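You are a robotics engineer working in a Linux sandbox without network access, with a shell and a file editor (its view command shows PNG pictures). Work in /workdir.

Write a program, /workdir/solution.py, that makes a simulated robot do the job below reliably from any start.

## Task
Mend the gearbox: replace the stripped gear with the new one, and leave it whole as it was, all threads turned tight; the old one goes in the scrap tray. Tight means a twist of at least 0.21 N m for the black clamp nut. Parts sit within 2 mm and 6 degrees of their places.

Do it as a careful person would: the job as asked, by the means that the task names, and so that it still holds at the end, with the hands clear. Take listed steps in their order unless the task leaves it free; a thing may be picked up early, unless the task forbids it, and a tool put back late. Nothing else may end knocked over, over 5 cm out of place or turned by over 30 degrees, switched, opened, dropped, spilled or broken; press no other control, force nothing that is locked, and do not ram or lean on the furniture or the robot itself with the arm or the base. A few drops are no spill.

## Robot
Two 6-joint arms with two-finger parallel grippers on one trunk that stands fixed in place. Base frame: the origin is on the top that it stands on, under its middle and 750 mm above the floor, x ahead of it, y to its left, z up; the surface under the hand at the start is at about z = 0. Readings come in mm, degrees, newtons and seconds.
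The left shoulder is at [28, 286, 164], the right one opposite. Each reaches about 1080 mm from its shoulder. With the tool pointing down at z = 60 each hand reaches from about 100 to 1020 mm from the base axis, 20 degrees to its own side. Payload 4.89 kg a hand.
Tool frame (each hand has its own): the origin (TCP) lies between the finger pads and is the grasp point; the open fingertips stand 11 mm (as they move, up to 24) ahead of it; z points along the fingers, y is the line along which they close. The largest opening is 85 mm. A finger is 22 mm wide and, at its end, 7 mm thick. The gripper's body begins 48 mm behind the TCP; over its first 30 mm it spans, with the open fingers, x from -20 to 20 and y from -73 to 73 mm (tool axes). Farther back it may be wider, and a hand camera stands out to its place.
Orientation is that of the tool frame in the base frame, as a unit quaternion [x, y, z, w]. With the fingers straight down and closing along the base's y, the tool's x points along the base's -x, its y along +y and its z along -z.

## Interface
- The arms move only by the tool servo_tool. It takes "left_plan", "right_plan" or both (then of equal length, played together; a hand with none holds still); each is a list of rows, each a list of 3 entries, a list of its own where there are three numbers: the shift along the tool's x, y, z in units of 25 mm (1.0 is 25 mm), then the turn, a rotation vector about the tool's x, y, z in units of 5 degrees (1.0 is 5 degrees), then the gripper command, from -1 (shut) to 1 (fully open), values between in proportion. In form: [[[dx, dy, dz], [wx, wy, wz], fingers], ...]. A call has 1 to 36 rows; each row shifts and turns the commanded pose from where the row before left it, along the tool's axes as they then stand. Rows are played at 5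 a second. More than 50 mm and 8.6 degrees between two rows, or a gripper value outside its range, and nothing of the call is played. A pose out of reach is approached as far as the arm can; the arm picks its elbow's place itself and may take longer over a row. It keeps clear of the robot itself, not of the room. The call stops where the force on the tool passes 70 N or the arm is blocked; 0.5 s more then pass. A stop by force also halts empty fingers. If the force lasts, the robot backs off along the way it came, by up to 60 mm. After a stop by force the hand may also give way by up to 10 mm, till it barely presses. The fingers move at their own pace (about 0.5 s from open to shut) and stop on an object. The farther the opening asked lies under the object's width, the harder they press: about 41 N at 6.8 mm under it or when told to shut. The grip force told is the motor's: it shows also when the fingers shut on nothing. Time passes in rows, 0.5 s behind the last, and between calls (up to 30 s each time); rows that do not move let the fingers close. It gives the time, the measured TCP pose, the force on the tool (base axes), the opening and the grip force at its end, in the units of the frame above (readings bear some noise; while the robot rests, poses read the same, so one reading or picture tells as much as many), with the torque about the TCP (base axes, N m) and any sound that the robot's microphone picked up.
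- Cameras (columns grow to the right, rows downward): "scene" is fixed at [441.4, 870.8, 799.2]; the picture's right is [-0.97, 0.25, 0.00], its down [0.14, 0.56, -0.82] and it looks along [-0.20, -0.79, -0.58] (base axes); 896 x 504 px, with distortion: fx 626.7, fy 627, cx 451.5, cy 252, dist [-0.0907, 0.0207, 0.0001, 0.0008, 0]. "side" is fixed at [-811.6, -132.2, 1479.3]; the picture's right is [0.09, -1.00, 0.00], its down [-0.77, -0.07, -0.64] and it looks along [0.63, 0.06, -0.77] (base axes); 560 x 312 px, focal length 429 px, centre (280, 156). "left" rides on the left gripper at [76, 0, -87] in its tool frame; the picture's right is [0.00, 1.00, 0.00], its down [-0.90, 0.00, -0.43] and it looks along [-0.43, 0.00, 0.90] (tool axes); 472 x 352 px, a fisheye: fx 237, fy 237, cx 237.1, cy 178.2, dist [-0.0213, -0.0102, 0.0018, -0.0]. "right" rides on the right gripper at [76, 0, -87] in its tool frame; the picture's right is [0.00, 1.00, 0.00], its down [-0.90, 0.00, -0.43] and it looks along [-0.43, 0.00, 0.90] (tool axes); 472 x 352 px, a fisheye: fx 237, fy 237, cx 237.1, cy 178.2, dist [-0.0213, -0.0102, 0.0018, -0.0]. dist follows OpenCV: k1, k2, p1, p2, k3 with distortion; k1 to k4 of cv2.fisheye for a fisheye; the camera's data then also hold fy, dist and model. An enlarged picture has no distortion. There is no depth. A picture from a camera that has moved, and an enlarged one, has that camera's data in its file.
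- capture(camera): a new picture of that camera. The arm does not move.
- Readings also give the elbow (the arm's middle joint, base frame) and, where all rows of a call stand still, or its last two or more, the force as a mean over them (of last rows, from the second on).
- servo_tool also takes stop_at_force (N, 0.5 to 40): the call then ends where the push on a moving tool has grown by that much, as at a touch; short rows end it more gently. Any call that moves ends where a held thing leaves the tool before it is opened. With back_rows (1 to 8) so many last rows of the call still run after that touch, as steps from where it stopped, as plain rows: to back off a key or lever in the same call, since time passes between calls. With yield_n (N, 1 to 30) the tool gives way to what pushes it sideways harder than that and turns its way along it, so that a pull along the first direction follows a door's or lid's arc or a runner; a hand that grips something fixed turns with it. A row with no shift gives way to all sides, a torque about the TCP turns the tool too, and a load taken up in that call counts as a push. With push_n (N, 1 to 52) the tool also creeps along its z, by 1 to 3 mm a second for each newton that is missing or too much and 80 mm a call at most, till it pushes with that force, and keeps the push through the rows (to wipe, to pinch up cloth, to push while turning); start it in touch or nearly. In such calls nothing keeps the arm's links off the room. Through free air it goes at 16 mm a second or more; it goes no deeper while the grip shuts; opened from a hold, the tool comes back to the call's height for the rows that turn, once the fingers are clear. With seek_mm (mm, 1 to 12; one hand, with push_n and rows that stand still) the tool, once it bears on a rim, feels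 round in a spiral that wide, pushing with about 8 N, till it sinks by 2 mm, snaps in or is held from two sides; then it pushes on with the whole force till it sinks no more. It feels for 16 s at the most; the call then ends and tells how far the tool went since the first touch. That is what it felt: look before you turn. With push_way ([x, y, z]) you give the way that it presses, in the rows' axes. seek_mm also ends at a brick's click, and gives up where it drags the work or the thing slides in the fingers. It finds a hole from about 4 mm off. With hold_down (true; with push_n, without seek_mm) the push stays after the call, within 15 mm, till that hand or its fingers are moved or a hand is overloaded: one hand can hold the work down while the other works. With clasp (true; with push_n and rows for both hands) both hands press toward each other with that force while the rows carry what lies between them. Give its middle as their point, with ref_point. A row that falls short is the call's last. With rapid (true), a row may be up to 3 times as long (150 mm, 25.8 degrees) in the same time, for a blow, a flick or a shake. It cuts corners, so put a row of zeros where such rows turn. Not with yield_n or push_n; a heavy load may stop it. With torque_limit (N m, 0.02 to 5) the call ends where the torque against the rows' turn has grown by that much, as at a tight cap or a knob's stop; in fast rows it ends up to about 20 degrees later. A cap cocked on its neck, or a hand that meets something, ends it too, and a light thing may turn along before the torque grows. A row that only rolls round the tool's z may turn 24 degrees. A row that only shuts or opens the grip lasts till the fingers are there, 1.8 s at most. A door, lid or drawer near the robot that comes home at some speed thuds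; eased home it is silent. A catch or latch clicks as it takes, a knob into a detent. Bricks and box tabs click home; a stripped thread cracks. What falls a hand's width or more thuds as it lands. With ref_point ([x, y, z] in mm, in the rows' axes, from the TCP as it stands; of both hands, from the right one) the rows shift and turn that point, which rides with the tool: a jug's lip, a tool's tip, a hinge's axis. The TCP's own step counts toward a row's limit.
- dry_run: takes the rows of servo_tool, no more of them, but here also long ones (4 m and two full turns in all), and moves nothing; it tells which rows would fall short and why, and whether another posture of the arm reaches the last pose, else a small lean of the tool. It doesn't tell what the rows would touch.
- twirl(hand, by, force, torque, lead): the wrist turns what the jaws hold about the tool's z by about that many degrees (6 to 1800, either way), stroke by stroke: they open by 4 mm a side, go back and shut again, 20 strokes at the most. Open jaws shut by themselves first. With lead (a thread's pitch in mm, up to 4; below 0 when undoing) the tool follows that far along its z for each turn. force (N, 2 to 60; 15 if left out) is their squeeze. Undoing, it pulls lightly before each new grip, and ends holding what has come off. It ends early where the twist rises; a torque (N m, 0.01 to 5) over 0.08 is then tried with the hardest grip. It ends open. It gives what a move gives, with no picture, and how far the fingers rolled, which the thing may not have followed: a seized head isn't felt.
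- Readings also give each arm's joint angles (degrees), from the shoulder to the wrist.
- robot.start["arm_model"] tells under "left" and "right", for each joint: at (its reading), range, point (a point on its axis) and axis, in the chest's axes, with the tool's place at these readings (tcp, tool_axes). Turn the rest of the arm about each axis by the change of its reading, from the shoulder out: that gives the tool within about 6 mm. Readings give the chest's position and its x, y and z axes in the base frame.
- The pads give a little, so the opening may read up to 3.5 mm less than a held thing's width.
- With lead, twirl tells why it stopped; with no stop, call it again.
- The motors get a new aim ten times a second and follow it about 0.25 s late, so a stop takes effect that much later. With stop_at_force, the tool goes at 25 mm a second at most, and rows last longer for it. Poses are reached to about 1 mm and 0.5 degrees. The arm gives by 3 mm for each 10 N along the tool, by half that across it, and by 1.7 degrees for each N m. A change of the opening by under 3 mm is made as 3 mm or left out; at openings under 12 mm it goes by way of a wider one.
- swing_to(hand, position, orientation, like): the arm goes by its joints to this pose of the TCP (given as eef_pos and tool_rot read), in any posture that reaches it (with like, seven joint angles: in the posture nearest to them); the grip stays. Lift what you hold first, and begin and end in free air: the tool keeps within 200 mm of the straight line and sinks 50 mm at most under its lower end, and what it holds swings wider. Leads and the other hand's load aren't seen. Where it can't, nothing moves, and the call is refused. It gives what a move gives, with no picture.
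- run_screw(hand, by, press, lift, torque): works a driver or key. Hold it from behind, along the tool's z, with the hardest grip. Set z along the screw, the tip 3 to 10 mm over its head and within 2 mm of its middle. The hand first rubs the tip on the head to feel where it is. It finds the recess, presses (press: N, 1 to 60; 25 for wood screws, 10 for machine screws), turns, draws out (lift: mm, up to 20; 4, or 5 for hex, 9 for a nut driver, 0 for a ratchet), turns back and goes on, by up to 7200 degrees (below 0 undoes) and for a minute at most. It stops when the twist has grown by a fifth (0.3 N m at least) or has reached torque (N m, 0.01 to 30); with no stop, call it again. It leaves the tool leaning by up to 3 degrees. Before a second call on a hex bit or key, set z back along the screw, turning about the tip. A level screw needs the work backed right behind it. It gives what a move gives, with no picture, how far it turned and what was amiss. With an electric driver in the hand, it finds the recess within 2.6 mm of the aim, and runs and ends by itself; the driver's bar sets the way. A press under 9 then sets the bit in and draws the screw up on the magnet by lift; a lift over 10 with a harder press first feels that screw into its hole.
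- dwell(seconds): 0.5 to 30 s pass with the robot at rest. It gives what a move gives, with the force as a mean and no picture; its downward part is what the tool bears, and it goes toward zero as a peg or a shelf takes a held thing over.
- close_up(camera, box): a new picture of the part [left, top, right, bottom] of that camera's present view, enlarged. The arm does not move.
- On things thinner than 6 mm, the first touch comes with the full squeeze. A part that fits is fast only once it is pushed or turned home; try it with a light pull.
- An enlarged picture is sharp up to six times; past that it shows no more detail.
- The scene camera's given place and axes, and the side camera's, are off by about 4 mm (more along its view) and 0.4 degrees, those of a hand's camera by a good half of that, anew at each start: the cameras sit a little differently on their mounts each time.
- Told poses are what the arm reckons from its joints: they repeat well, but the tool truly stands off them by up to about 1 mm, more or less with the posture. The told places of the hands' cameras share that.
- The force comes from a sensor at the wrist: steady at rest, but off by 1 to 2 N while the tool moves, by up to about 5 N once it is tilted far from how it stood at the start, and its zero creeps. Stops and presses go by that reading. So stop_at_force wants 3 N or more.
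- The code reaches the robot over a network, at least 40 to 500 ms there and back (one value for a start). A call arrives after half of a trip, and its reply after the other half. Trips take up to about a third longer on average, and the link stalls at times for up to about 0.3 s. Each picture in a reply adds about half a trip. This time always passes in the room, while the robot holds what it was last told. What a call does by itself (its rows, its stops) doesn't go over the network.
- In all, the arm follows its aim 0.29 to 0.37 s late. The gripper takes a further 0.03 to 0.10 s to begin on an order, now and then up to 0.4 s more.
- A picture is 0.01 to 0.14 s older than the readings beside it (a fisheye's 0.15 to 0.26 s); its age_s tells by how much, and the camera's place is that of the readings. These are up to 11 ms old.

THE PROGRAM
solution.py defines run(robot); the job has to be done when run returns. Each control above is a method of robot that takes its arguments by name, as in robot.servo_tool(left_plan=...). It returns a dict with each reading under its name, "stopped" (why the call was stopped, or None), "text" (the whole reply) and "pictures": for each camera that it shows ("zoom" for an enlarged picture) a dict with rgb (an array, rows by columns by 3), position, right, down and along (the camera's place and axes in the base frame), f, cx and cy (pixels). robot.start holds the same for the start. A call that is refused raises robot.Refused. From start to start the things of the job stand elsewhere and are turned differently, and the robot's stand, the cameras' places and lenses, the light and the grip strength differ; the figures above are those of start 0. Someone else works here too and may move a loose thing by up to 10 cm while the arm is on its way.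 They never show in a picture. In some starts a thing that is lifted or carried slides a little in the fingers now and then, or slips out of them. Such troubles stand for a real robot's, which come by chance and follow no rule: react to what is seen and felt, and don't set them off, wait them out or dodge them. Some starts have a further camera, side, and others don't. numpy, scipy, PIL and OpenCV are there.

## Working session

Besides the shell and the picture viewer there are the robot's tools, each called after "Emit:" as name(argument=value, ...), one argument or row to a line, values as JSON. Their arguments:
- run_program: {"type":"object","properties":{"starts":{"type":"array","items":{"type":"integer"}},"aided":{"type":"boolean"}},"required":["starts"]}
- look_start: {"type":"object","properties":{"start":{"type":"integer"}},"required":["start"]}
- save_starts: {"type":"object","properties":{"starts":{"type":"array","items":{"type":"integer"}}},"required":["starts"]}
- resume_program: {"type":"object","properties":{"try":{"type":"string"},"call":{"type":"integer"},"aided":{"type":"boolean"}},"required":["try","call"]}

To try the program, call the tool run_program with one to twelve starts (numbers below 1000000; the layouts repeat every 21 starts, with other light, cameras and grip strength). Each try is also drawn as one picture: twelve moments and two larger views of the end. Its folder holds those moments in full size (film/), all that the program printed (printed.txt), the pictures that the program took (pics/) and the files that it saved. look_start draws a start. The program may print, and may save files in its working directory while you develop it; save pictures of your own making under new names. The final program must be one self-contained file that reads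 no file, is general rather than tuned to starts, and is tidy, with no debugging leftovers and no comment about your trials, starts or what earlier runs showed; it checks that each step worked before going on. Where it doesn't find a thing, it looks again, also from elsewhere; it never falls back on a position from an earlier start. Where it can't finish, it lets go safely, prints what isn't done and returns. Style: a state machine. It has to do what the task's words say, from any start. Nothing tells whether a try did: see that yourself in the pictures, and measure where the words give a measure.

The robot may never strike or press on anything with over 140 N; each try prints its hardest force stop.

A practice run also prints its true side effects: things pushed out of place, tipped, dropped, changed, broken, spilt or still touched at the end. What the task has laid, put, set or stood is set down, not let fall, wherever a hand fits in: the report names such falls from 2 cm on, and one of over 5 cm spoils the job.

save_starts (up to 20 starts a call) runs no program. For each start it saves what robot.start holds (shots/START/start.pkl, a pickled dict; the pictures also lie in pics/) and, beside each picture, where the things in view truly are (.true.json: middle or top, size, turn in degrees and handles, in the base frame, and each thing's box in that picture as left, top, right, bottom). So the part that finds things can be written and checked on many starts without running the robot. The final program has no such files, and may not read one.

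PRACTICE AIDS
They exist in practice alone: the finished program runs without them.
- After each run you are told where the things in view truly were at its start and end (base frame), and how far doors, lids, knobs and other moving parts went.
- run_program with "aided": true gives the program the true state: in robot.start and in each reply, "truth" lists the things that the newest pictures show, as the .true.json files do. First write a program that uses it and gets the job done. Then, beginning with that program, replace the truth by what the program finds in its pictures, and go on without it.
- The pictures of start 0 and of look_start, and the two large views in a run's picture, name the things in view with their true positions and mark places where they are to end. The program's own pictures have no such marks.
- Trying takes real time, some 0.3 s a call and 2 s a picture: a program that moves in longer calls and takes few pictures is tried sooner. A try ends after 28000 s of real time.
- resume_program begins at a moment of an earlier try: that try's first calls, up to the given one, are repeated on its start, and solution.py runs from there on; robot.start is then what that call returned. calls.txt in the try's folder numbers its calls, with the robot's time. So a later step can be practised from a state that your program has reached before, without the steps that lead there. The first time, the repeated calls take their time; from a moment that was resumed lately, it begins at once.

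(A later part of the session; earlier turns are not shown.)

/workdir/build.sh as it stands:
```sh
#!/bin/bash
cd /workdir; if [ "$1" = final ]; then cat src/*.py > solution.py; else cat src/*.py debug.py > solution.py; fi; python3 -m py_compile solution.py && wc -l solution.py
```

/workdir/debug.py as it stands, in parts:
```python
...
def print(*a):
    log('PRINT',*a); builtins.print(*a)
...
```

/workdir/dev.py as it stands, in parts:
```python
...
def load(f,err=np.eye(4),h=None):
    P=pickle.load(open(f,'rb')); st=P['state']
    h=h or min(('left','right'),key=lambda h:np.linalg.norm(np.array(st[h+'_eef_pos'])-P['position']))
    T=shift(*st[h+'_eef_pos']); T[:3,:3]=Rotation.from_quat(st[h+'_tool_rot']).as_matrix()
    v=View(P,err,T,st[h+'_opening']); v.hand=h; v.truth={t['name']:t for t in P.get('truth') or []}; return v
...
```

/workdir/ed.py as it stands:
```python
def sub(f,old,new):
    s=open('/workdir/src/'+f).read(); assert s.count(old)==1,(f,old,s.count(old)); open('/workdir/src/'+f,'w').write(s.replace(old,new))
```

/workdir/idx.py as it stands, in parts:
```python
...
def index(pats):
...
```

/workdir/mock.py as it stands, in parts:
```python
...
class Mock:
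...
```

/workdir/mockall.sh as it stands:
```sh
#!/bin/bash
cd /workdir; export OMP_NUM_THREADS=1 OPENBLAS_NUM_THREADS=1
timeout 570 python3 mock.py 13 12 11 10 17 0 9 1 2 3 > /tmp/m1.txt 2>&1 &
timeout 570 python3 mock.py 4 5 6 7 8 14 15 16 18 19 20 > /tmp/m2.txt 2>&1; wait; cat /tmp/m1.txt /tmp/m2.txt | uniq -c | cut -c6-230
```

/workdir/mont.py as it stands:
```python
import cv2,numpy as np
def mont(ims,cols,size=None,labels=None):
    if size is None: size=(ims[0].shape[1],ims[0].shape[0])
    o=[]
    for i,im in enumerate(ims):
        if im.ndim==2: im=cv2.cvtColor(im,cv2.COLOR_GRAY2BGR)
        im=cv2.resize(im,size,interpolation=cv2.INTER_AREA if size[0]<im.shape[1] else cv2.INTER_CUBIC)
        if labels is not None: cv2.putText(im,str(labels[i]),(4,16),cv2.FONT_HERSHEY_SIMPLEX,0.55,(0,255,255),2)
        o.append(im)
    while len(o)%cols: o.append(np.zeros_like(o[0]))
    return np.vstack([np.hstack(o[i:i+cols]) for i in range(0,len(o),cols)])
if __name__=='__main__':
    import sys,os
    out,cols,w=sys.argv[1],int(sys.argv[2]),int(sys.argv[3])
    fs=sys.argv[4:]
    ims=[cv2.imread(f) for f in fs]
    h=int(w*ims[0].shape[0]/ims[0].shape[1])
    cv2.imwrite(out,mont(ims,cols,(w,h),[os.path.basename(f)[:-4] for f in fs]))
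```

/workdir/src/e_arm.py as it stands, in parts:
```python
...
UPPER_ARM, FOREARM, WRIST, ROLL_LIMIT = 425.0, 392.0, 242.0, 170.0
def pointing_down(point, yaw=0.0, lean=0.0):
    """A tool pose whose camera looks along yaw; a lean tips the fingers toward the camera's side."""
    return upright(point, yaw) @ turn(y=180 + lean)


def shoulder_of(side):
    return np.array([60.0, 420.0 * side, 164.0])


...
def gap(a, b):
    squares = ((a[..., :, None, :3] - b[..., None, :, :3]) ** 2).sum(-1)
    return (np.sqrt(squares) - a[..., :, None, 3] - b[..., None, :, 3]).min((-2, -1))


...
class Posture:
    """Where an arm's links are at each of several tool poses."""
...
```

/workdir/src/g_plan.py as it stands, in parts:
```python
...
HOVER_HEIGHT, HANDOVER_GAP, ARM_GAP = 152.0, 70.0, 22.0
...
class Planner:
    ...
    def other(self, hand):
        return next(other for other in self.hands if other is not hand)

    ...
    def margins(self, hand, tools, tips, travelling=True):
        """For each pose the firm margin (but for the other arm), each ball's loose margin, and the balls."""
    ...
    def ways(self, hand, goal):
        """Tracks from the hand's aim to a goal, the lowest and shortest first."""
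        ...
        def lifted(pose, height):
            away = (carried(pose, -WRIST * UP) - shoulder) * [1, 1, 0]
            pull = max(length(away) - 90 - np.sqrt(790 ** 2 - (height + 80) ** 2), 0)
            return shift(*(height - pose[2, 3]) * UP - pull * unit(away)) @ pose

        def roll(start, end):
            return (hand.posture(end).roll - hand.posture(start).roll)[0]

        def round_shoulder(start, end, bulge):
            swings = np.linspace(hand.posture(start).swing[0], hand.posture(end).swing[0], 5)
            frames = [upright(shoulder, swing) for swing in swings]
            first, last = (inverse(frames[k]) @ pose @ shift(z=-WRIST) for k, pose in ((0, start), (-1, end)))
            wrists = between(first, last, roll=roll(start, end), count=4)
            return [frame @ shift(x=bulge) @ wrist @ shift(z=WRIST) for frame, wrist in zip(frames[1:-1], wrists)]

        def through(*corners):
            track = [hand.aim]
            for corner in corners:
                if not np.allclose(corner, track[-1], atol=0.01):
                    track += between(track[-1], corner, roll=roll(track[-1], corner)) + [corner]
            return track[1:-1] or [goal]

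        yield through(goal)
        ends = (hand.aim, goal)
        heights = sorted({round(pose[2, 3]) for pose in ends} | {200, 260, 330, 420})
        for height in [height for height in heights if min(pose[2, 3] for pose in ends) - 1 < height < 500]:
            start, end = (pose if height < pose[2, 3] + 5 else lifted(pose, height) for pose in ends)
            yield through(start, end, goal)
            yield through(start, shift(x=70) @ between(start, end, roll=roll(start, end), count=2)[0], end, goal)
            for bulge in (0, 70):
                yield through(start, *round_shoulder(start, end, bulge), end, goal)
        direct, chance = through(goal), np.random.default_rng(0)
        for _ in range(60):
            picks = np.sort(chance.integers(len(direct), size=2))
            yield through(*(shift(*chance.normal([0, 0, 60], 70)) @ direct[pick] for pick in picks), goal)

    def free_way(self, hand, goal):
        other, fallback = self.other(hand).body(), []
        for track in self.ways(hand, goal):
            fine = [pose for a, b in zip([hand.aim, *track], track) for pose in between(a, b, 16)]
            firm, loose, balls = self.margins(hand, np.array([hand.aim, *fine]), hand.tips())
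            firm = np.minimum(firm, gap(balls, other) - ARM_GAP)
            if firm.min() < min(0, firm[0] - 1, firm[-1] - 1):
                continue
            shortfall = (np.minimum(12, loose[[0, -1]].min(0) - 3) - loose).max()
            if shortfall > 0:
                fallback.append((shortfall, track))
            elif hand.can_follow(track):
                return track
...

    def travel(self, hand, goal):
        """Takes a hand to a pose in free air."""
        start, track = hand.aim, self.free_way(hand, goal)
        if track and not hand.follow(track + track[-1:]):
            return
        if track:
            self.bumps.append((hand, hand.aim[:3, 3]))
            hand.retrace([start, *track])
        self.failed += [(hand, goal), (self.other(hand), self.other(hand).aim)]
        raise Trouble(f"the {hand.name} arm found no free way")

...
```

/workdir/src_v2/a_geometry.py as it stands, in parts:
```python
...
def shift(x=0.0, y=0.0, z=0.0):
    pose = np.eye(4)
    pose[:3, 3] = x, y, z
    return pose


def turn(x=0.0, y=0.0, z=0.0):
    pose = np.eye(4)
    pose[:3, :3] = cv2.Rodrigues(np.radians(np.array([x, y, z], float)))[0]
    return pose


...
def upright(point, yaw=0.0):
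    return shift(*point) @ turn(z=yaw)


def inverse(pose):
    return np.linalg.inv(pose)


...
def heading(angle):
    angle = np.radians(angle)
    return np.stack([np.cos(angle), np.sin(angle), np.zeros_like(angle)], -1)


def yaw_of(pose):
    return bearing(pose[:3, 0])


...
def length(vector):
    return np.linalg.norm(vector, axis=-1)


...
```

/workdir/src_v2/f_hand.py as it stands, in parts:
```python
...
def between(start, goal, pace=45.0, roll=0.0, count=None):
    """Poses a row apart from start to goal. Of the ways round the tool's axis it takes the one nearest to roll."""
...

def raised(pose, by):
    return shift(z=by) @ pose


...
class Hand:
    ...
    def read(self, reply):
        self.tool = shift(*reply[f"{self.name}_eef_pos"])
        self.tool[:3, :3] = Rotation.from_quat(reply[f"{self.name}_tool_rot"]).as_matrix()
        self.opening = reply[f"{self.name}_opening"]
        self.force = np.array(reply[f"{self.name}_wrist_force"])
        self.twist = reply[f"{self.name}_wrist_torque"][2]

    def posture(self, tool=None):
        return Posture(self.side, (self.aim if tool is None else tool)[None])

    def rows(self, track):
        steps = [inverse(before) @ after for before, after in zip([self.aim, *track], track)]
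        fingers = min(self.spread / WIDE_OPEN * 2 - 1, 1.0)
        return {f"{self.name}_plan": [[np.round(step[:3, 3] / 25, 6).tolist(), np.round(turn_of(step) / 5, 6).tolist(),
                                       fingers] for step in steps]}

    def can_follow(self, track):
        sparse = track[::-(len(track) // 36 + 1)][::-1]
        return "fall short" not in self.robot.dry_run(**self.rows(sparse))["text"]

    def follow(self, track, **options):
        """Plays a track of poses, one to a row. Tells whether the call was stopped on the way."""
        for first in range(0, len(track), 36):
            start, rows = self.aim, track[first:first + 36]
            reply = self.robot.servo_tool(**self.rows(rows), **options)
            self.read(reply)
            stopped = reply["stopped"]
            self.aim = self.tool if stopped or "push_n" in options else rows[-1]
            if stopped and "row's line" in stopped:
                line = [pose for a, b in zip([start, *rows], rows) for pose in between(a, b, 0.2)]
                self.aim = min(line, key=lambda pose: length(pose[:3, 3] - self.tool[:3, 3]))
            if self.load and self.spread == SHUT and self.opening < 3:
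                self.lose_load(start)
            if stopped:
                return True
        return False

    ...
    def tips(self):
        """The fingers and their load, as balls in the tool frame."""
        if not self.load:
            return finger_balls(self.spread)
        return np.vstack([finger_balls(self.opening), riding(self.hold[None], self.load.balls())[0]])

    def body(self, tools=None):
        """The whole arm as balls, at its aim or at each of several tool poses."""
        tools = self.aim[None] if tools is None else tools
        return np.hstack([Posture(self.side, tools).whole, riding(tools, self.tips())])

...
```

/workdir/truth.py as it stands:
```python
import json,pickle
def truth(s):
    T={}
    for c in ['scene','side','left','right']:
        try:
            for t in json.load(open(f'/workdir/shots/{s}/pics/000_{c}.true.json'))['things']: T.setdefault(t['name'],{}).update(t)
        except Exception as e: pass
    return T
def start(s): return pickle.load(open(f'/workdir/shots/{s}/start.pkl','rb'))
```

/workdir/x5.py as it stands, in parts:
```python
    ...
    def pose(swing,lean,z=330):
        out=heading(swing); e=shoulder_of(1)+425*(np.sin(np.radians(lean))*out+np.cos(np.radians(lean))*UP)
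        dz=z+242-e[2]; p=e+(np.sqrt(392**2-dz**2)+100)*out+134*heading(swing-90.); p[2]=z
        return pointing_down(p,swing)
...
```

```bash
cd /workdir && python3 - <<'E'
s=open('src/g_plan.py').read()
a=s.index('        def roll(start, end):'); b=s.index('    def travel(self, hand, goal):')
s=s[:a]+'''        def round_shoulder(start, end, bulge):
            swings = np.linspace(hand.posture(start).swing[0], hand.posture(end).swing[0], 5)
            frames = [upright(shoulder, swing) for swing in swings]
            first, last = (inverse(frames[k]) @ pose @ shift(z=-WRIST) for k, pose in ((0, start), (-1, end)))
            wrists = between(first, last, roll=hand.roll_between(start, end), count=4)
            return [frame @ shift(x=bulge) @ wrist @ shift(z=WRIST) for frame, wrist in zip(frames[1:-1], wrists)]

        yield hand.through(goal)
        ends = (hand.aim, goal)
        heights = sorted({round(pose[2, 3]) for pose in ends} | {200, 260, 330, 420})
        for height in [height for height in heights if min(pose[2, 3] for pose in ends) - 1 < height < 500]:
            start, end = (pose if height < pose[2, 3] + 5 else lifted(pose, height) for pose in ends)
            middle = between(start, end, roll=hand.roll_between(start, end), count=2)[0]
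            yield hand.through(start, end, goal)
            yield hand.through(start, shift(x=70) @ middle, end, goal)
            for bulge in (0, 70):
                yield hand.through(start, *round_shoulder(start, end, bulge), end, goal)

    def shortfall(self, hand, track):
        """How much room a track lacks. It need not have more than there is at its ends."""
        fine = [pose for a, b in zip([hand.aim, *track], track) for pose in between(a, b, 16)]
        firm, loose, balls = self.margins(hand, np.array([hand.aim, *fine]), hand.tips())
        firm = np.minimum(firm, gap(balls, self.other(hand).body()) - ARM_GAP)
        lack = np.maximum(2 * (min(0, firm[0] - 1, firm[-1] - 1) - firm),
                          (np.minimum(12, loose[[0, -1]].min(0) - 3) - loose).max(1))
        return np.linalg.norm(np.maximum(lack, 0), 4)

    def eased(self, hand, track):
        """Bends a track here and there for as long as that gives it more room; gives its shortfall and the track."""
        least, chance = self.shortfall(hand, track), np.random.default_rng(len(self.failed))
        along = np.arange(1, len(track) + 1) / len(track)
        for _ in range(120):
            bump = np.sqrt(along * (1 - along)) * np.exp(-((along - chance.random()) / chance.uniform(0.1, 0.5)) ** 2)
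            push = chance.normal(0, [30, 30, 30, 15]) * chance.uniform(0.3, 2)
            bent = [shift(*share * push[:3]) @ pose @ turn(z=share * push[3]) for share, pose in zip(bump, track)]
            shortfall = self.shortfall(hand, bent)
            if shortfall < least:
                least, track = shortfall, bent
            if not least:
                break
        return least, hand.through(*track)

    def free_way(self, hand, goal):
        """A track to the goal that the arm can follow. A little less room will do once other plans have failed."""
        tight = []
        for track in self.ways(hand, goal):
            shortfall = self.shortfall(hand, track)
            if shortfall:
                tight.append((shortfall, track))
            elif hand.can_follow(track):
                return track
        best, allowed = None, min(8 + 3 * len(self.failed), 35)
        for _, track in sorted(tight, key=lambda entry: entry[0])[:4]:
            shortfall, track = self.eased(hand, track)
            if shortfall < allowed and hand.can_follow(track):
                best, allowed = track, shortfall
            if not allowed:
                break
        return best

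'''+s[b:]
open('src/g_plan.py','w').write(s)
from ed import sub
sub('f_hand.py','''    def rows(self, track):''','''    def roll_between(self, start, end):
        return (self.posture(end).roll - self.posture(start).roll)[0]

    def through(self, *corners):
        """A track from the aim through several poses, on which the wrist does not roll past its end."""
        track, start = [], self.aim
        for corner in corners:
            if not np.allclose(corner, start, atol=0.01):
                track, start = track + between(start, corner, roll=self.roll_between(start, corner)), corner
        return track or [corners[-1]]

    def rows(self, track):''')
E
grep -n "through" src_v2/g_plan.py | head -3; sed -n '/def through/,/return track/p' src_v2/g_plan.py
```

```text
102:        def through(*corners):
109:        yield through(goal)
114:            yield through(start, end, goal)
        def through(*corners):
            track = [hand.aim]
            for corner in corners:
                if not np.allclose(corner, track[-1], atol=0.01):
                    track += between(track[-1], corner, roll=roll(track[-1], corner)) + [corner]
            return track[1:-1] or [goal]
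```

```bash
cd /workdir && python3 - <<'E'
from ed import sub
sub('f_hand.py','''        """A track from the aim through several poses, on which the wrist does not roll past its end."""
        track, start = [], self.aim
        for corner in corners:
            if not np.allclose(corner, start, atol=0.01):
                track, start = track + between(start, corner, roll=self.roll_between(start, corner)), corner
        return track or [corners[-1]]
''','''        """A track from the aim that rests for a row at each corner, and does not roll the wrist past its end."""
        track = [self.aim]
        for corner in corners:
            if not np.allclose(corner, track[-1], atol=0.01):
                track += between(track[-1], corner, roll=self.roll_between(track[-1], corner)) + [corner]
        return track[1:-1] or [corners[-1]]
''')
sub('f_hand.py','''def raised(pose, by):''','''def subdivided(start, track, pace):
    return [pose for before, after in zip([start, *track], track) for pose in between(before, after, pace)]


def raised(pose, by):''')
sub('f_hand.py','''                line = [pose for a, b in zip([start, *rows], rows) for pose in between(a, b, 0.2)]
                self.aim = min(line, key=lambda pose: length(pose[:3, 3] - self.tool[:3, 3]))
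''','''                self.aim = min(subdivided(start, rows, 0.2), key=lambda pose: length(pose[:3, 3] - self.tool[:3, 3]))
''')
sub('g_plan.py','''        fine = [pose for a, b in zip([hand.aim, *track], track) for pose in between(a, b, 16)]
        firm, loose, balls = self.margins(hand, np.array([hand.aim, *fine]), hand.tips())
''','''        firm, loose, balls = self.margins(hand, np.array([hand.aim, *subdivided(hand.aim, track, 16)]), hand.tips())
''')
sub('g_plan.py','''        return least, hand.through(*track)''','''        return least, subdivided(hand.aim, track, 49)''')
E
./mockall.sh
```

```text
 1 13 OK t507 n225 cpu95 -190.0 24 21 51 59 15 cla:l>(450,-20) cov:l>(570,160) out:l>(550,-20) str:l>(350,-80) str:r15>s new:l>c out:l>c cov:l>c cla:l>c
 1 12 OK t576 n314 cpu39 -360.0 50 23 65 22 4 cla:r>(230,280) cov:r15>(250,120) out:r15>(270,-80) str:r>(290,220) str:l45>s new:l15>(270,220) new:r>c out:r15>c cov:r15>c cla:r>c
 1 11 OK t554 n307 cpu59 -190.0 37 22 148 50 22 cla:l>(190,-20) cov:l>(530,200) out:l>(250,-220) str:l>s new:r>(230,40) new:l15>c out:l>c cov:l>c cla:l>c
 1 10 OK t507 n227 cpu81 -190.0 32 21 50 78 3 cla:l>(570,-20) cov:l>(550,100) out:l>(250,-160) str:l>(310,120) str:r15>s new:l>c out:l>c cov:l>c cla:l>c
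 1 17 OK t373 n173 cpu28 -120.0 9 164 122 149 15 cla:l>(490,20) cov:l>(550,-80) out:l>(570,80) str:l15>s new:l15>c out:l>c cov:l>c cla:l>c
 1 0 OK t471 n236 cpu41 -190.0 45 28 154 27 15 cla:r>(270,80) cov:l>(250,-160) out:l>(290,-20) str:l15>s new:r>c out:l>c cov:l>c cla:r>c
 1 9 OK t462 n226 cpu37 -190.0 27 31 77 37 15 cla:r>(270,360) cov:l>(270,-60) out:l>(390,300) str:l>s new:r>c out:l>c cov:l>c cla:r>c
 1 1 OK t436 n180 cpu35 -190.0 27 27 69 41 15 cla:r>(390,-240) cov:r>(390,-320) out:l>(190,-140) str:l15>s new:r>c out:l>c cov:r>c cla:r>c
 1 2 OK t427 n178 cpu37 -190.0 28 23 62 67 15 cla:r>(490,-300) cov:r>(390,-360) out:r>(310,-120) str:l>s new:r>c out:r>c cov:r>c cla:r>c
 1 3 OK t458 n228 cpu35 -190.0 34 29 164 48 15 cla:l>(250,-220) cov:l>(530,280) out:l>(270,0) str:l>s new:r15>c out:l>c cov:l>c cla:l>c
 1 4 OK t460 n222 cpu29 -190.0 20 25 108 20 15 cla:r>(270,140) cov:r>(290,-100) out:r>(190,180) str:l>s new:r>c out:r>c cov:l>c cla:r>c
 1 5 OK t424 n181 cpu60 -190.0 35 22 119 25 4 cla:r>(350,300) cov:l>(390,180) out:l>(530,320) str:l>s new:r>c out:l>c cov:l>c cla:r>c
 1 6 OK t465 n232 cpu33 -190.0 32 24 101 40 15 cla:r>(270,400) cov:l>(410,260) out:l>(250,-120) str:l>s new:r>c out:l>c cov:l>c cla:r>c
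 1 7 OK t435 n190 cpu43 -190.0 42 24 104 57 15 cla:l>(270,-20) cov:l>(530,280) out:l>(390,220) str:l15>s new:r>(190,20) new:l>c out:l>c cov:l>c cla:l>c
 1 8 OK t469 n209 cpu78 -190.0 49 22 107 63 15 cla:l>(210,0) cov:l>(530,240) out:l>(290,-20) str:l>s new:r>(310,120) new:l>c out:l>c cov:l>c cla:l>c
 1 14 OK t439 n215 cpu37 -190.0 40 27 80 68 15 cla:r>(330,-100) cov:r>(390,-280) out:r>(270,140) str:l>s new:r>c out:r>c cov:r>c cla:r>c
 1 15 OK t459 n214 cpu44 -190.0 28 23 105 23 2 cla:r>(390,-220) cov:r15>(510,-240) out:l>(230,60) str:l>s new:r15>c out:l>c cov:r15>c cla:r>c
 1 16 OK t419 n178 cpu33 -190.0 19 22 97 65 15 cla:r>(290,180) cov:r>(290,-100) out:l>(410,280) str:l15>s new:r>c out:l>c cov:l>c cla:r>c
 1 18 OK t449 n220 cpu39 -190.0 42 31 94 67 15 cla:r>(310,-100) cov:r>(410,-280) out:r>(310,0) str:l>s new:r>c out:r>c cov:r>c cla:r>c
 1 19 OK t441 n183 cpu31 -190.0 25 27 61 60 15 cla:r>(270,380) cov:l>(290,-120) out:l>(390,400) str:l>s new:r>c out:l>c cov:l>c cla:r>c
 1 20 OK t459 n202 cpu42 -190.0 43 22 83 68 15 cla:r>(370,-240) cov:r>(530,-300) out:l>(190,-140) str:l>s new:r>c out:l>c cov:r>c cla:r>c
```

```bash
cd /workdir && cat > t25.py <<'E'
from dev import *
from mock import *
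for n in range(21):
    r=Mock(n); L=np.c_[r.leafpts,np.zeros(len(r.leafpts))]; o=''
    for side in (1,-1):
        g=[]
        for swing in (-60,-40,-20,0,15,25,35,45,60,75):
            p=shoulder_of(side)+400*heading(swing*side)+134*heading(swing*side-90*side)
            B=Posture(side,pointing_down([*p[:2],650],swing*side)[None]).root.copy(); B[:,4:15,3]-=21
            g.append('%4.0f'%gap(B,L)[0])
        o+=''.join(g)+' |'
    print('%2d'%n,o,r.leaf[:2,3].round(),round(yaw_of(r.leaf)),r.start['left_joint angles'][0])
E
python3 t25.py
```

```text
 0  381 381 373 330 302 288 278 272 273 286 | 245 245 245 243 212 192 174 160 146 146 | [468. -90.] -99 13.3
 1  249 249 249 246 214 195 177 163 152 154 | 323 323 310 268 242 228 218 214 218 234 | [435.  66.] -91 -20.7
 2  295 295 295 265 235 218 204 194 190 198 | 326 326 326 297 267 250 236 226 221 228 | [470.   9.] -85 6.9
 3  361 361 329 288 263 251 244 242 250 269 | 306 306 306 299 269 251 235 222 209 204 | [ 468. -100.] -77 25.7
 4  324 324 324 281 253 237 225 218 218 230 | 287 287 287 272 241 222 206 194 185 189 | [463. -37.] -89 -2.8
 5  401 401 365 325 303 292 287 287 296 316 | 223 223 223 223 218 197 179 162 143 131 | [ 445. -159.] -91 27.0
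 6  348 348 330 288 262 249 241 237 242 259 | 259 259 259 259 232 212 194 179 164 162 | [452. -87.] -88 8.5
 7  389 389 387 343 314 299 287 280 279 290 | 243 243 243 231 200 180 164 150 140 143 | [470. -79.] -104 39.1
 8  400 400 376 335 310 297 289 287 292 309 | 249 249 249 249 236 215 196 180 160 153 | [ 472. -130.] -93 39.2
 9  319 319 302 259 231 216 206 201 203 219 | 364 364 364 339 310 293 279 268 258 257 | [484. -30.] -71 11.3
10  552 517 473 438 422 416 416 421 437 462 | 271 271 271 258 229 212 198 186 176 173 | [ 482. -312.] -72 42.6
11  349 349 318 277 253 242 236 235 244 264 | 233 233 233 233 214 194 177 161 144 138 | [ 427. -112.] -86 37.1
12   78 115 118 118 118 118 118 118 118 118 | 664 633 619 624 639 655 674 695 729 747 | [-170.  600.] 70 -42.1
13  560 544 500 463 445 439 437 441 455 479 | 233 233 233 233 233 223 204 186 163 148 | [ 470. -330.] -97 37.8
14  269 269 269 240 209 191 176 165 160 168 | 389 389 389 355 325 308 294 284 279 285 | [483.  45.] -73 5.4
15  220 220 220 220 195 175 157 142 128 127 | 326 326 303 262 237 225 217 215 223 242 | [414.  90.] -91 18.6
16  334 334 314 272 245 231 222 218 223 239 | 314 314 314 305 275 257 241 228 214 212 | [469. -62.] -78 -12.9
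17  156 122  73  28   9  11  14  21  43  75 | 174 125  78  45  41  37  41  52  79 112 | [181.  19.] 87 -11.7
18  267 267 267 251 220 201 185 173 163 167 | 380 380 380 339 309 293 281 273 270 280 | [482.  61.] -79 5.9
19  273 273 273 273 251 232 214 198 181 175 | 377 377 354 312 287 274 266 263 269 286 | [472. 109.] -93 14.1
20  241 241 241 235 203 184 167 154 143 146 | 330 330 322 280 253 238 228 223 226 241 | [437.  66.] -87 3.0
```

```bash
cd /workdir && ./build.sh && python3 -c "import solution" && rm -rf src_v3 && cp -r src src_v3
```

```text
1994 solution.py
```

Emit:
run_program(
  starts=[95,96,101,99,90,85,86,88,89,93,98,97],
  aided=true,
)

```text
start 95: the program ran to its end; ended at 707 s after 461 calls; force stops 0; side effects: none; picture: runs/024_start95/film.png
truly, at the start (base frame, mm): gearbox case middle [119.0, -156.0, 45.0], turned -19.0 degrees; brass pinion middle [66.0, -138.0, 59.0], turned -19.0 degrees; new gear middle [201.0, 186.0, 14.0], turned -99.0 degrees; orange output gear middle [149.0, -167.0, 82.0], turned -19.0 degrees; clear gearbox cover middle [119.0, -156.0, 84.0], turned -19.0 degrees; black clamp nut middle [104.0, -151.0, 93.0], turned -19.0 degrees; stripped gear middle [104.0, -151.0, 64.0], turned -19.0 degrees; gears scrap top [198.0, -381.0, 4.0], turned -94.0 degrees; gearbox leaflet middle [427.0, -112.0, 133.0], turned -86.0 degrees; green plug middle [376.0, -596.0, 11.0], turned -180.0 degrees; green plug middle [332.0, -596.0, 11.0], turned 180.0 degrees; red plug middle [294.0, -598.0, 10.0], turned -180.0 degrees; red plug middle [250.0, -598.0, 10.0], turned -180.0 degrees; green lead middle [354.0, -698.0, 7.0]; blue plug middle [212.0, -598.0, 9.0], turned -180.0 degrees; red lead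 middle [272.0, -699.0, 7.0]
truly, at the end (base frame, mm): gearbox case middle [118.0, -154.0, 45.0], turned -20.0 degrees; brass pinion middle [65.0, -135.0, 59.0], turned -20.0 degrees; new gear middle [103.0, -149.0, 64.0], turned -20.0 degrees; orange output gear middle [148.0, -164.0, 82.0], turned -20.0 degrees; clear gearbox cover middle [118.0, -154.0, 84.0], turned -20.0 degrees; black clamp nut middle [103.0, -148.0, 93.0], turned -9.0 degrees; stripped gear middle [201.0, -368.0, 14.0], turned -66.0 degrees; gears scrap top [198.0, -381.0, 4.0], turned -94.0 degrees
The gearbox is mended.

start 96: the program ran to its end; ended at 837 s after 464 calls; force stops 0; side effects: none; picture: runs/024_start96/film.png
truly, at the start (base frame, mm): gearbox case middle [214.0, 450.0, 45.0], turned 97.0 degrees; brass pinion middle [221.0, 395.0, 59.0], turned 97.0 degrees; new gear middle [93.0, 162.0, 14.0], turned 84.0 degrees; orange output gear middle [210.0, 482.0, 82.0], turned 97.0 degrees; clear gearbox cover middle [214.0, 450.0, 84.0], turned 97.0 degrees; black clamp nut middle [216.0, 435.0, 93.0], turned 97.0 degrees; stripped gear middle [216.0, 435.0, 64.0], turned 97.0 degrees; gears scrap top [88.0, 740.0, 4.0], turned 112.0 degrees
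truly, at the end (base frame, mm): gearbox case middle [213.0, 449.0, 45.0], turned 97.0 degrees; brass pinion middle [221.0, 393.0, 59.0], turned 46.0 degrees; new gear middle [215.0, 433.0, 64.0], turned 31.0 degrees; orange output gear middle [210.0, 480.0, 82.0], turned 98.0 degrees; clear gearbox cover middle [214.0, 449.0, 84.0], turned 97.0 degrees; black clamp nut middle [215.0, 433.0, 93.0], turned 157.0 degrees; stripped gear middle [107.0, 726.0, 14.0], turned 112.0 degrees; gears scrap top [88.0, 740.0, 4.0], turned 112.0 degrees
The gearbox is mended.

start 101: the program ran to its end; ended at 534 s after 303 calls; force stops 0; side effects: none; picture: runs/024_start101/film.png
truly, at the start (base frame, mm): gearbox case middle [475.0, 190.0, 45.0], turned 79.0 degrees; brass pinion middle [465.0, 135.0, 59.0], turned 79.0 degrees; new gear middle [388.0, -149.0, 14.0], turned 88.0 degrees; orange output gear middle [481.0, 221.0, 82.0], turned 79.0 degrees; clear gearbox cover middle [475.0, 190.0, 84.0], turned 79.0 degrees; black clamp nut middle [472.0, 174.0, 93.0], turned 79.0 degrees; stripped gear middle [472.0, 174.0, 64.0], turned 79.0 degrees; gears scrap top [393.0, 406.0, 4.0], turned 62.0 degrees; scrap tray middle [393.0, 406.0, 26.0], turned 62.0 degrees; spares tray middle [384.0, -148.0, 21.0], turned 88.0 degrees; blue plug middle [388.0, 648.0, 9.0], turned 0.0 degrees; blue plug middle [432.0, 648.0, 9.0], turned 0.0 degrees; red plug middle [350.0, 648.0, 10.0], turned 0.0 degrees; white plug middle [470.0, 646.0, 10.0], turned 0.0 degrees; red plug middle [306.0, 648.0, 10.0], turned 0.0 degrees; white plug middle [514.0, 646.0, 10.0], turned 0.0 degrees
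truly, at the end (base frame, mm): gearbox case middle [474.0, 189.0, 45.0], turned 79.0 degrees; brass pinion middle [464.0, 134.0, 59.0], turned 80.0 degrees; new gear middle [471.0, 173.0, 64.0], turned 169.0 degrees; orange output gear middle [480.0, 220.0, 82.0], turned -121.0 degrees; clear gearbox cover middle [474.0, 189.0, 84.0], turned 79.0 degrees; black clamp nut middle [471.0, 173.0, 93.0], turned 68.0 degrees; stripped gear middle [396.0, 382.0, 14.0], turned 63.0 degrees; gears scrap top [393.0, 406.0, 4.0], turned 62.0 degrees
approach: the right arm found no free way
take: the output gear is not where it was expected
The gearbox is mended.

start 99: the program ran to its end; ended at 839 s after 371 calls; force stops 0; side effects: none; picture: runs/024_start99/film.png
truly, at the start (base frame, mm): gearbox case middle [153.0, -49.0, 45.0], turned -60.0 degrees; brass pinion middle [124.0, -1.0, 59.0], turned -60.0 degrees; new gear middle [201.0, 214.0, 14.0], turned -76.0 degrees; orange output gear middle [169.0, -77.0, 82.0], turned -60.0 degrees; clear gearbox cover middle [153.0, -49.0, 84.0], turned -60.0 degrees; black clamp nut middle [145.0, -36.0, 93.0], turned -60.0 degrees; stripped gear middle [145.0, -36.0, 64.0], turned -60.0 degrees; gears scrap top [236.0, -285.0, 4.0], turned -69.0 degrees; gearbox leaflet middle [414.0, 90.0, 133.0], turned -91.0 degrees; green plug middle [376.0, -547.0, 11.0], turned -180.0 degrees; green plug middle [332.0, -547.0, 11.0], turned 180.0 degrees; red plug middle [294.0, -548.0, 10.0], turned 180.0 degrees; green lead middle [354.0, -649.0, 7.0]; red plug middle [250.0, -548.0, 10.0], turned -180.0 degrees; scrap tray middle [236.0, -285.0, 26.0], turned -69.0 degrees; blue plug middle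 [212.0, -549.0, 9.0], turned -180.0 degrees
truly, at the end (base frame, mm): gearbox case middle [152.0, -51.0, 45.0], turned -59.0 degrees; brass pinion middle [123.0, -3.0, 59.0], turned -59.0 degrees; new gear middle [144.0, -37.0, 64.0], turned -149.0 degrees; orange output gear middle [168.0, -78.0, 82.0], turned 31.0 degrees; clear gearbox cover middle [152.0, -50.0, 84.0], turned -59.0 degrees; black clamp nut middle [143.0, -37.0, 93.0], turned -110.0 degrees; stripped gear middle [235.0, -287.0, 14.0], turned -8.0 degrees; gears scrap top [236.0, -285.0, 4.0], turned -69.0 degrees
The gearbox is mended.

start 90: the program ran to its end; ended at 695 s after 362 calls; force stops 0; side effects: none; picture: runs/024_start90/film.png
truly, at the start (base frame, mm): gearbox case middle [153.0, 11.0, 45.0], turned -59.0 degrees; brass pinion middle [124.0, 59.0, 59.0], turned -59.0 degrees; new gear middle [241.0, 251.0, 14.0], turned -94.0 degrees; orange output gear middle [170.0, -16.0, 82.0], turned -59.0 degrees; clear gearbox cover middle [153.0, 11.0, 84.0], turned -59.0 degrees; black clamp nut middle [145.0, 25.0, 93.0], turned -59.0 degrees; stripped gear middle [145.0, 25.0, 64.0], turned -59.0 degrees; gears scrap top [216.0, -292.0, 4.0], turned -70.0 degrees; gearbox leaflet middle [452.0, -87.0, 133.0], turned -88.0 degrees
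truly, at the end (base frame, mm): gearbox case middle [152.0, 10.0, 45.0], turned -58.0 degrees; brass pinion middle [122.0, 57.0, 59.0], turned -58.0 degrees; new gear middle [143.0, 23.0, 64.0], turned -58.0 degrees; orange output gear middle [169.0, -17.0, 82.0], turned -58.0 degrees; clear gearbox cover middle [152.0, 10.0, 84.0], turned -58.0 degrees; black clamp nut middle [143.0, 23.0, 93.0], turned -34.0 degrees; stripped gear middle [215.0, -296.0, 14.0], turned -72.0 degrees; gears scrap top [216.0, -292.0, 4.0], turned -70.0 degrees
The gearbox is mended.

start 85: the program ran to its end; ended at 651 s after 322 calls; force stops 0; side effects: none; picture: runs/024_start85/film.png
truly, at the start (base frame, mm): gearbox case middle [199.0, 56.0, 45.0], turned -116.0 degrees; brass pinion middle [224.0, 106.0, 59.0], turned -116.0 degrees; new gear middle [206.0, 311.0, 14.0], turned -89.0 degrees; orange output gear middle [185.0, 27.0, 82.0], turned -116.0 degrees; clear gearbox cover middle [199.0, 56.0, 84.0], turned -116.0 degrees; black clamp nut middle [206.0, 70.0, 93.0], turned -116.0 degrees; stripped gear middle [206.0, 70.0, 64.0], turned -116.0 degrees; gears scrap top [230.0, -295.0, 4.0], turned -64.0 degrees; gearbox leaflet middle [434.0, 66.0, 133.0], turned -91.0 degrees; blue t-shirt middle [310.0, 572.0, 28.0], its own corners (two of the hem, then the upper outer ends) [[252.0, 520.0, 2.0], [289.0, 608.0, 1.0], [369.0, 508.0, 1.0], [327.0, 525.0, 37.0]], the middle of its top edge [335.0, 535.0, 29.0], 22% lying open
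truly, at the end (base frame, mm): gearbox case middle [198.0, 55.0, 45.0], turned -116.0 degrees; brass pinion middle [223.0, 105.0, 59.0], turned -116.0 degrees; new gear middle [205.0, 69.0, 64.0], turned -116.0 degrees; orange output gear middle [184.0, 26.0, 82.0], turned -116.0 degrees; clear gearbox cover middle [198.0, 55.0, 84.0], turned -116.0 degrees; black clamp nut middle [205.0, 69.0, 93.0], turned -92.0 degrees; stripped gear middle [230.0, -298.0, 14.0], turned -123.0 degrees; gears scrap top [230.0, -295.0, 4.0], turned -64.0 degrees
The gearbox is mended.

start 86: the program ran to its end; ended at 576 s after 320 calls; force stops 0; side effects: none; picture: runs/024_start86/film.png
truly, at the start (base frame, mm): gearbox case middle [208.0, 21.0, 45.0], turned -73.0 degrees; brass pinion middle [192.0, 75.0, 59.0], turned -73.0 degrees; new gear middle [207.0, 235.0, 14.0], turned -108.0 degrees; orange output gear middle [218.0, -9.0, 82.0], turned -73.0 degrees; clear gearbox cover middle [208.0, 21.0, 84.0], turned -73.0 degrees; black clamp nut middle [203.0, 36.0, 93.0], turned -73.0 degrees; stripped gear middle [203.0, 36.0, 64.0], turned -73.0 degrees; gears scrap top [203.0, -343.0, 4.0], turned -94.0 degrees; gearbox leaflet middle [469.0, 13.0, 133.0], turned -85.0 degrees; blue t-shirt middle [311.0, 522.0, 28.0], its own corners (two of the hem, then the upper outer ends) [[252.0, 470.0, 2.0], [290.0, 558.0, 1.0], [369.0, 458.0, 1.0], [327.0, 475.0, 37.0]], the middle of its top edge [335.0, 485.0, 29.0], 22% lying open; spares tray middle [211.0, 233.0, 21.0], turned -108.0 degrees
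truly, at the end (base frame, mm): gearbox case middle [207.0, 20.0, 45.0], turned -72.0 degrees; brass pinion middle [191.0, 73.0, 59.0], turned -72.0 degrees; new gear middle [203.0, 35.0, 64.0], turned -163.0 degrees; orange output gear middle [217.0, -10.0, 82.0], turned -72.0 degrees; clear gearbox cover middle [208.0, 20.0, 84.0], turned -73.0 degrees; black clamp nut middle [203.0, 35.0, 93.0], turned 135.0 degrees; stripped gear middle [210.0, -322.0, 14.0], turned -95.0 degrees; gears scrap top [203.0, -343.0, 4.0], turned -94.0 degrees
The gearbox is mended.

start 88: the program ran to its end; ended at 689 s after 377 calls; force stops 0; side effects: none; picture: runs/024_start88/film.png
truly, at the start (base frame, mm): gearbox case middle [178.0, 22.0, 45.0], turned -39.0 degrees; brass pinion middle [135.0, 57.0, 59.0], turned -39.0 degrees; new gear middle [294.0, 294.0, 14.0], turned -85.0 degrees; orange output gear middle [203.0, 2.0, 82.0], turned -39.0 degrees; clear gearbox cover middle [178.0, 22.0, 84.0], turned -39.0 degrees; black clamp nut middle [166.0, 32.0, 93.0], turned -39.0 degrees; stripped gear middle [166.0, 32.0, 64.0], turned -39.0 degrees; gears scrap top [242.0, -329.0, 4.0], turned -65.0 degrees; gearbox leaflet middle [463.0, -37.0, 133.0], turned -89.0 degrees; spares tray middle [298.0, 294.0, 21.0], turned -85.0 degrees
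truly, at the end (base frame, mm): gearbox case middle [177.0, 20.0, 45.0], turned -39.0 degrees; brass pinion middle [133.0, 55.0, 59.0], turned -39.0 degrees; new gear middle [165.0, 30.0, 64.0], turned -129.0 degrees; orange output gear middle [202.0, 0.0, 82.0], turned -39.0 degrees; clear gearbox cover middle [177.0, 20.0, 84.0], turned -39.0 degrees; black clamp nut middle [164.0, 30.0, 93.0], turned -41.0 degrees; stripped gear middle [244.0, -308.0, 14.0], turned -66.0 degrees; gears scrap top [242.0, -329.0, 4.0], turned -65.0 degrees
The gearbox is mended.

start 89: the program ran to its end; ended at 596 s after 299 calls; force stops 0; side effects: none; picture: runs/024_start89/film.png
truly, at the start (base frame, mm): gearbox case middle [193.0, -38.0, 45.0], turned -108.0 degrees; brass pinion middle [210.0, 15.0, 59.0], turned -108.0 degrees; new gear middle [217.0, 178.0, 14.0], turned -89.0 degrees; orange output gear middle [183.0, -69.0, 82.0], turned -108.0 degrees; clear gearbox cover middle [193.0, -38.0, 84.0], turned -108.0 degrees; black clamp nut middle [198.0, -23.0, 93.0], turned -108.0 degrees; stripped gear middle [198.0, -23.0, 64.0], turned -108.0 degrees; gears scrap top [212.0, -426.0, 4.0], turned -77.0 degrees; gearbox leaflet middle [445.0, -159.0, 133.0], turned -91.0 degrees
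truly, at the end (base frame, mm): gearbox case middle [193.0, -37.0, 45.0], turned -108.0 degrees; brass pinion middle [210.0, 16.0, 59.0], turned -107.0 degrees; new gear middle [198.0, -22.0, 64.0], turned -108.0 degrees; orange output gear middle [183.0, -68.0, 82.0], turned -108.0 degrees; clear gearbox cover middle [194.0, -37.0, 84.0], turned -108.0 degrees; black clamp nut middle [198.0, -22.0, 93.0], turned -87.0 degrees; stripped gear middle [203.0, -451.0, 14.0], turned 163.0 degrees; gears scrap top [212.0, -426.0, 4.0], turned -77.0 degrees
The gearbox is mended.

start 93: the program ran to its end; ended at 715 s after 362 calls; force stops 0; side effects: none; picture: runs/024_start93/film.png
truly, at the start (base frame, mm): gearbox case middle [138.0, -3.0, 45.0], turned -90.0 degrees; brass pinion middle [138.0, 53.0, 59.0], turned -90.0 degrees; new gear middle [205.0, 193.0, 14.0], turned -80.0 degrees; orange output gear middle [138.0, -35.0, 82.0], turned -90.0 degrees; clear gearbox cover middle [138.0, -3.0, 84.0], turned -90.0 degrees; black clamp nut middle [138.0, 13.0, 93.0], turned -90.0 degrees; stripped gear middle [138.0, 13.0, 64.0], turned -90.0 degrees; gears scrap top [230.0, -293.0, 4.0], turned -77.0 degrees; gearbox leaflet middle [484.0, -29.0, 133.0], turned -71.0 degrees; green plug middle [376.0, -546.0, 11.0], turned -180.0 degrees; green plug middle [332.0, -546.0, 11.0], turned 180.0 degrees; red plug middle [294.0, -548.0, 10.0], turned -180.0 degrees
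truly, at the end (base frame, mm): gearbox case middle [137.0, -6.0, 45.0], turned -90.0 degrees; brass pinion middle [136.0, 50.0, 59.0], turned -95.0 degrees; new gear middle [137.0, 10.0, 64.0], turned -86.0 degrees; orange output gear middle [137.0, -38.0, 82.0], turned -91.0 degrees; clear gearbox cover middle [137.0, -6.0, 84.0], turned -90.0 degrees; black clamp nut middle [137.0, 10.0, 93.0], turned 160.0 degrees; stripped gear middle [230.0, -297.0, 14.0], turned -78.0 degrees; gears scrap top [230.0, -293.0, 4.0], turned -77.0 degrees
The gearbox is mended.

start 98: the program ran to its end; ended at 612 s after 370 calls; force stops 0; side effects: none; picture: runs/024_start98/film.png
truly, at the start (base frame, mm): gearbox case middle [187.0, 28.0, 45.0], turned -65.0 degrees; brass pinion middle [163.0, 79.0, 59.0], turned -65.0 degrees; new gear middle [213.0, 289.0, 14.0], turned -65.0 degrees; orange output gear middle [200.0, -1.0, 82.0], turned -65.0 degrees; clear gearbox cover middle [187.0, 28.0, 84.0], turned -65.0 degrees; black clamp nut middle [180.0, 42.0, 93.0], turned -65.0 degrees; stripped gear middle [180.0, 42.0, 64.0], turned -65.0 degrees; gears scrap top [201.0, -312.0, 4.0], turned -82.0 degrees; gearbox leaflet middle [483.0, 45.0, 133.0], turned -73.0 degrees
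truly, at the end (base frame, mm): gearbox case middle [186.0, 26.0, 45.0], turned -65.0 degrees; brass pinion middle [162.0, 77.0, 59.0], turned -67.0 degrees; new gear middle [179.0, 41.0, 64.0], turned -64.0 degrees; orange output gear middle [199.0, -2.0, 82.0], turned -155.0 degrees; clear gearbox cover middle [185.0, 27.0, 84.0], turned -65.0 degrees; black clamp nut middle [179.0, 41.0, 93.0], turned -49.0 degrees; stripped gear middle [194.0, -309.0, 14.0], turned -83.0 degrees; gears scrap top [201.0, -312.0, 4.0], turned -82.0 degrees
The gearbox is mended.

start 97: the program ran to its end; ended at 727 s after 405 calls; force stops 0; side effects: none; picture: runs/024_start97/film.png
truly, at the start (base frame, mm): gearbox case middle [246.0, -289.0, 45.0], turned -97.0 degrees; brass pinion middle [253.0, -233.0, 59.0], turned -97.0 degrees; new gear middle [214.0, -92.0, 14.0], turned -86.0 degrees; orange output gear middle [242.0, -321.0, 82.0], turned -97.0 degrees; clear gearbox cover middle [246.0, -289.0, 84.0], turned -97.0 degrees; black clamp nut middle [248.0, -273.0, 93.0], turned -97.0 degrees; stripped gear middle [248.0, -273.0, 64.0], turned -97.0 degrees; gears scrap top [231.0, -629.0, 4.0], turned -113.0 degrees; gearbox leaflet middle [470.0, -330.0, 133.0], turned -97.0 degrees; scrap tray middle [231.0, -629.0, 26.0], turned -113.0 degrees
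truly, at the end (base frame, mm): gearbox case middle [245.0, -287.0, 45.0], turned -97.0 degrees; brass pinion middle [252.0, -232.0, 59.0], turned -97.0 degrees; new gear middle [247.0, -272.0, 64.0], turned -97.0 degrees; orange output gear middle [241.0, -319.0, 82.0], turned -7.0 degrees; clear gearbox cover middle [245.0, -288.0, 84.0], turned -97.0 degrees; black clamp nut middle [247.0, -271.0, 93.0], turned -33.0 degrees; stripped gear middle [231.0, -611.0, 14.0], turned 127.0 degrees; gears scrap top [231.0, -629.0, 4.0], turned -113.0 degrees
The gearbox is mended.
```

```bash
cd /workdir && python3 - <<'E'
from dev import *
last=None
for f in sorted(glob.glob('runs/024_start96/v*.pkl')):
    d=pickle.load(open(f,'rb')); t=d['truth']
    cur=tuple(t.get(k,{}).get('yaw') for k in ('brass pinion','stripped gear','new gear','orange output gear'))
    if cur!=last: print(f[-8:],d['state'],d['part'],cur)
    last=cur
E
grep -n "DRY\|PRINT" runs/024*/log.txt | cut -c1-260; grep -B8 "no free way" runs/024_start101/log.txt | cut -c1-200
```

```text
v001.pkl survey None (97.0, 97.0, 84.0, 97.0)
v024.pkl set_down output gear (97.0, 98.0, 84.0, -174.0)
v025.pkl release output gear (97.0, 98.0, 84.0, -173.0)
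v028.pkl set_down stripped gear (97.0, 8.0, 84.0, -173.0)
v035.pkl set_down stripped gear (97.0, 112.0, 84.0, -173.0)
v044.pkl aim new gear (97.0, 112.0, 7.0, -173.0)
v050.pkl aim output gear (97.0, 112.0, 7.0, 97.0)
v052.pkl release output gear (46.0, 112.0, 31.0, 98.0)
runs/024_start101/log.txt:256:151/284 PRINT approach: the right arm found no free way
runs/024_start101/log.txt:320:185/334 PRINT take: the output gear is not where it was expected
runs/024_start101/log.txt:530:303/534 PRINT The gearbox is mended.
runs/024_start85/log.txt:559:322/651 PRINT The gearbox is mended.
runs/024_start86/log.txt:561:320/576 PRINT The gearbox is mended.
runs/024_start88/log.txt:625:377/689 PRINT The gearbox is mended.
runs/024_start89/log.txt:528:299/596 PRINT The gearbox is mended.
runs/024_start90/log.txt:612:362/695 PRINT The gearbox is mended.
runs/024_start93/log.txt:614:362/715 PRINT The gearbox is mended.
runs/024_start95/log.txt:732:461/707 PRINT The gearbox is mended.
runs/024_start96/log.txt:752:464/837 PRINT The gearbox is mended.
runs/024_start97/log.txt:661:405/727 PRINT The gearbox is mended.
runs/024_start98/log.txt:619:370/612 PRINT The gearbox is mended.
runs/024_start99/log.txt:616:371/839 PRINT The gearbox is mended.
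147/280     r 1  (396.6 382.6 151.6) q41 F (0.5 0.2 0.0) T0.00 op 85.3 0.1
148/280       loc v30 n354 share 0.56 (397.8 381.9 0.0) y62.4 t0.0 d (1.9 -0.1 0.0) -0.2
148/280       loc v30 n354 share 0.77 (396.5 381.5 4.0) y62.4 t0.0 d (0.5 -0.6 0.0) -0.2
148/280   sight stripped gear None (396.5 381.5 4.0) y62.4 t0.0 err (0.5 -0.5 0.1) y-1 truetilt 0
148/280 STATE approach new gear case right cpu60
148/280   plan right lean 15 w 26.6 (392.4 -152.6 40.6) y133.2 t165.0 taker None
150/283     r 13  (396.4 373.1 150.8) q42 F (-0.2 0.3 0.0) T0.02 op 85.3 0.1 the right upper arm leant on something, up to 23 N stops so far: 1 stopped in row 2 (right hand): the arm was blocked; the 
151/284     r 1  (396.3 382.6 151.8) q40 F (0.3 -0.3 0.8) T-0.01 op 85.3 0.1 stops so far: 1
151/284 PRINT approach: the right arm found no free way
```

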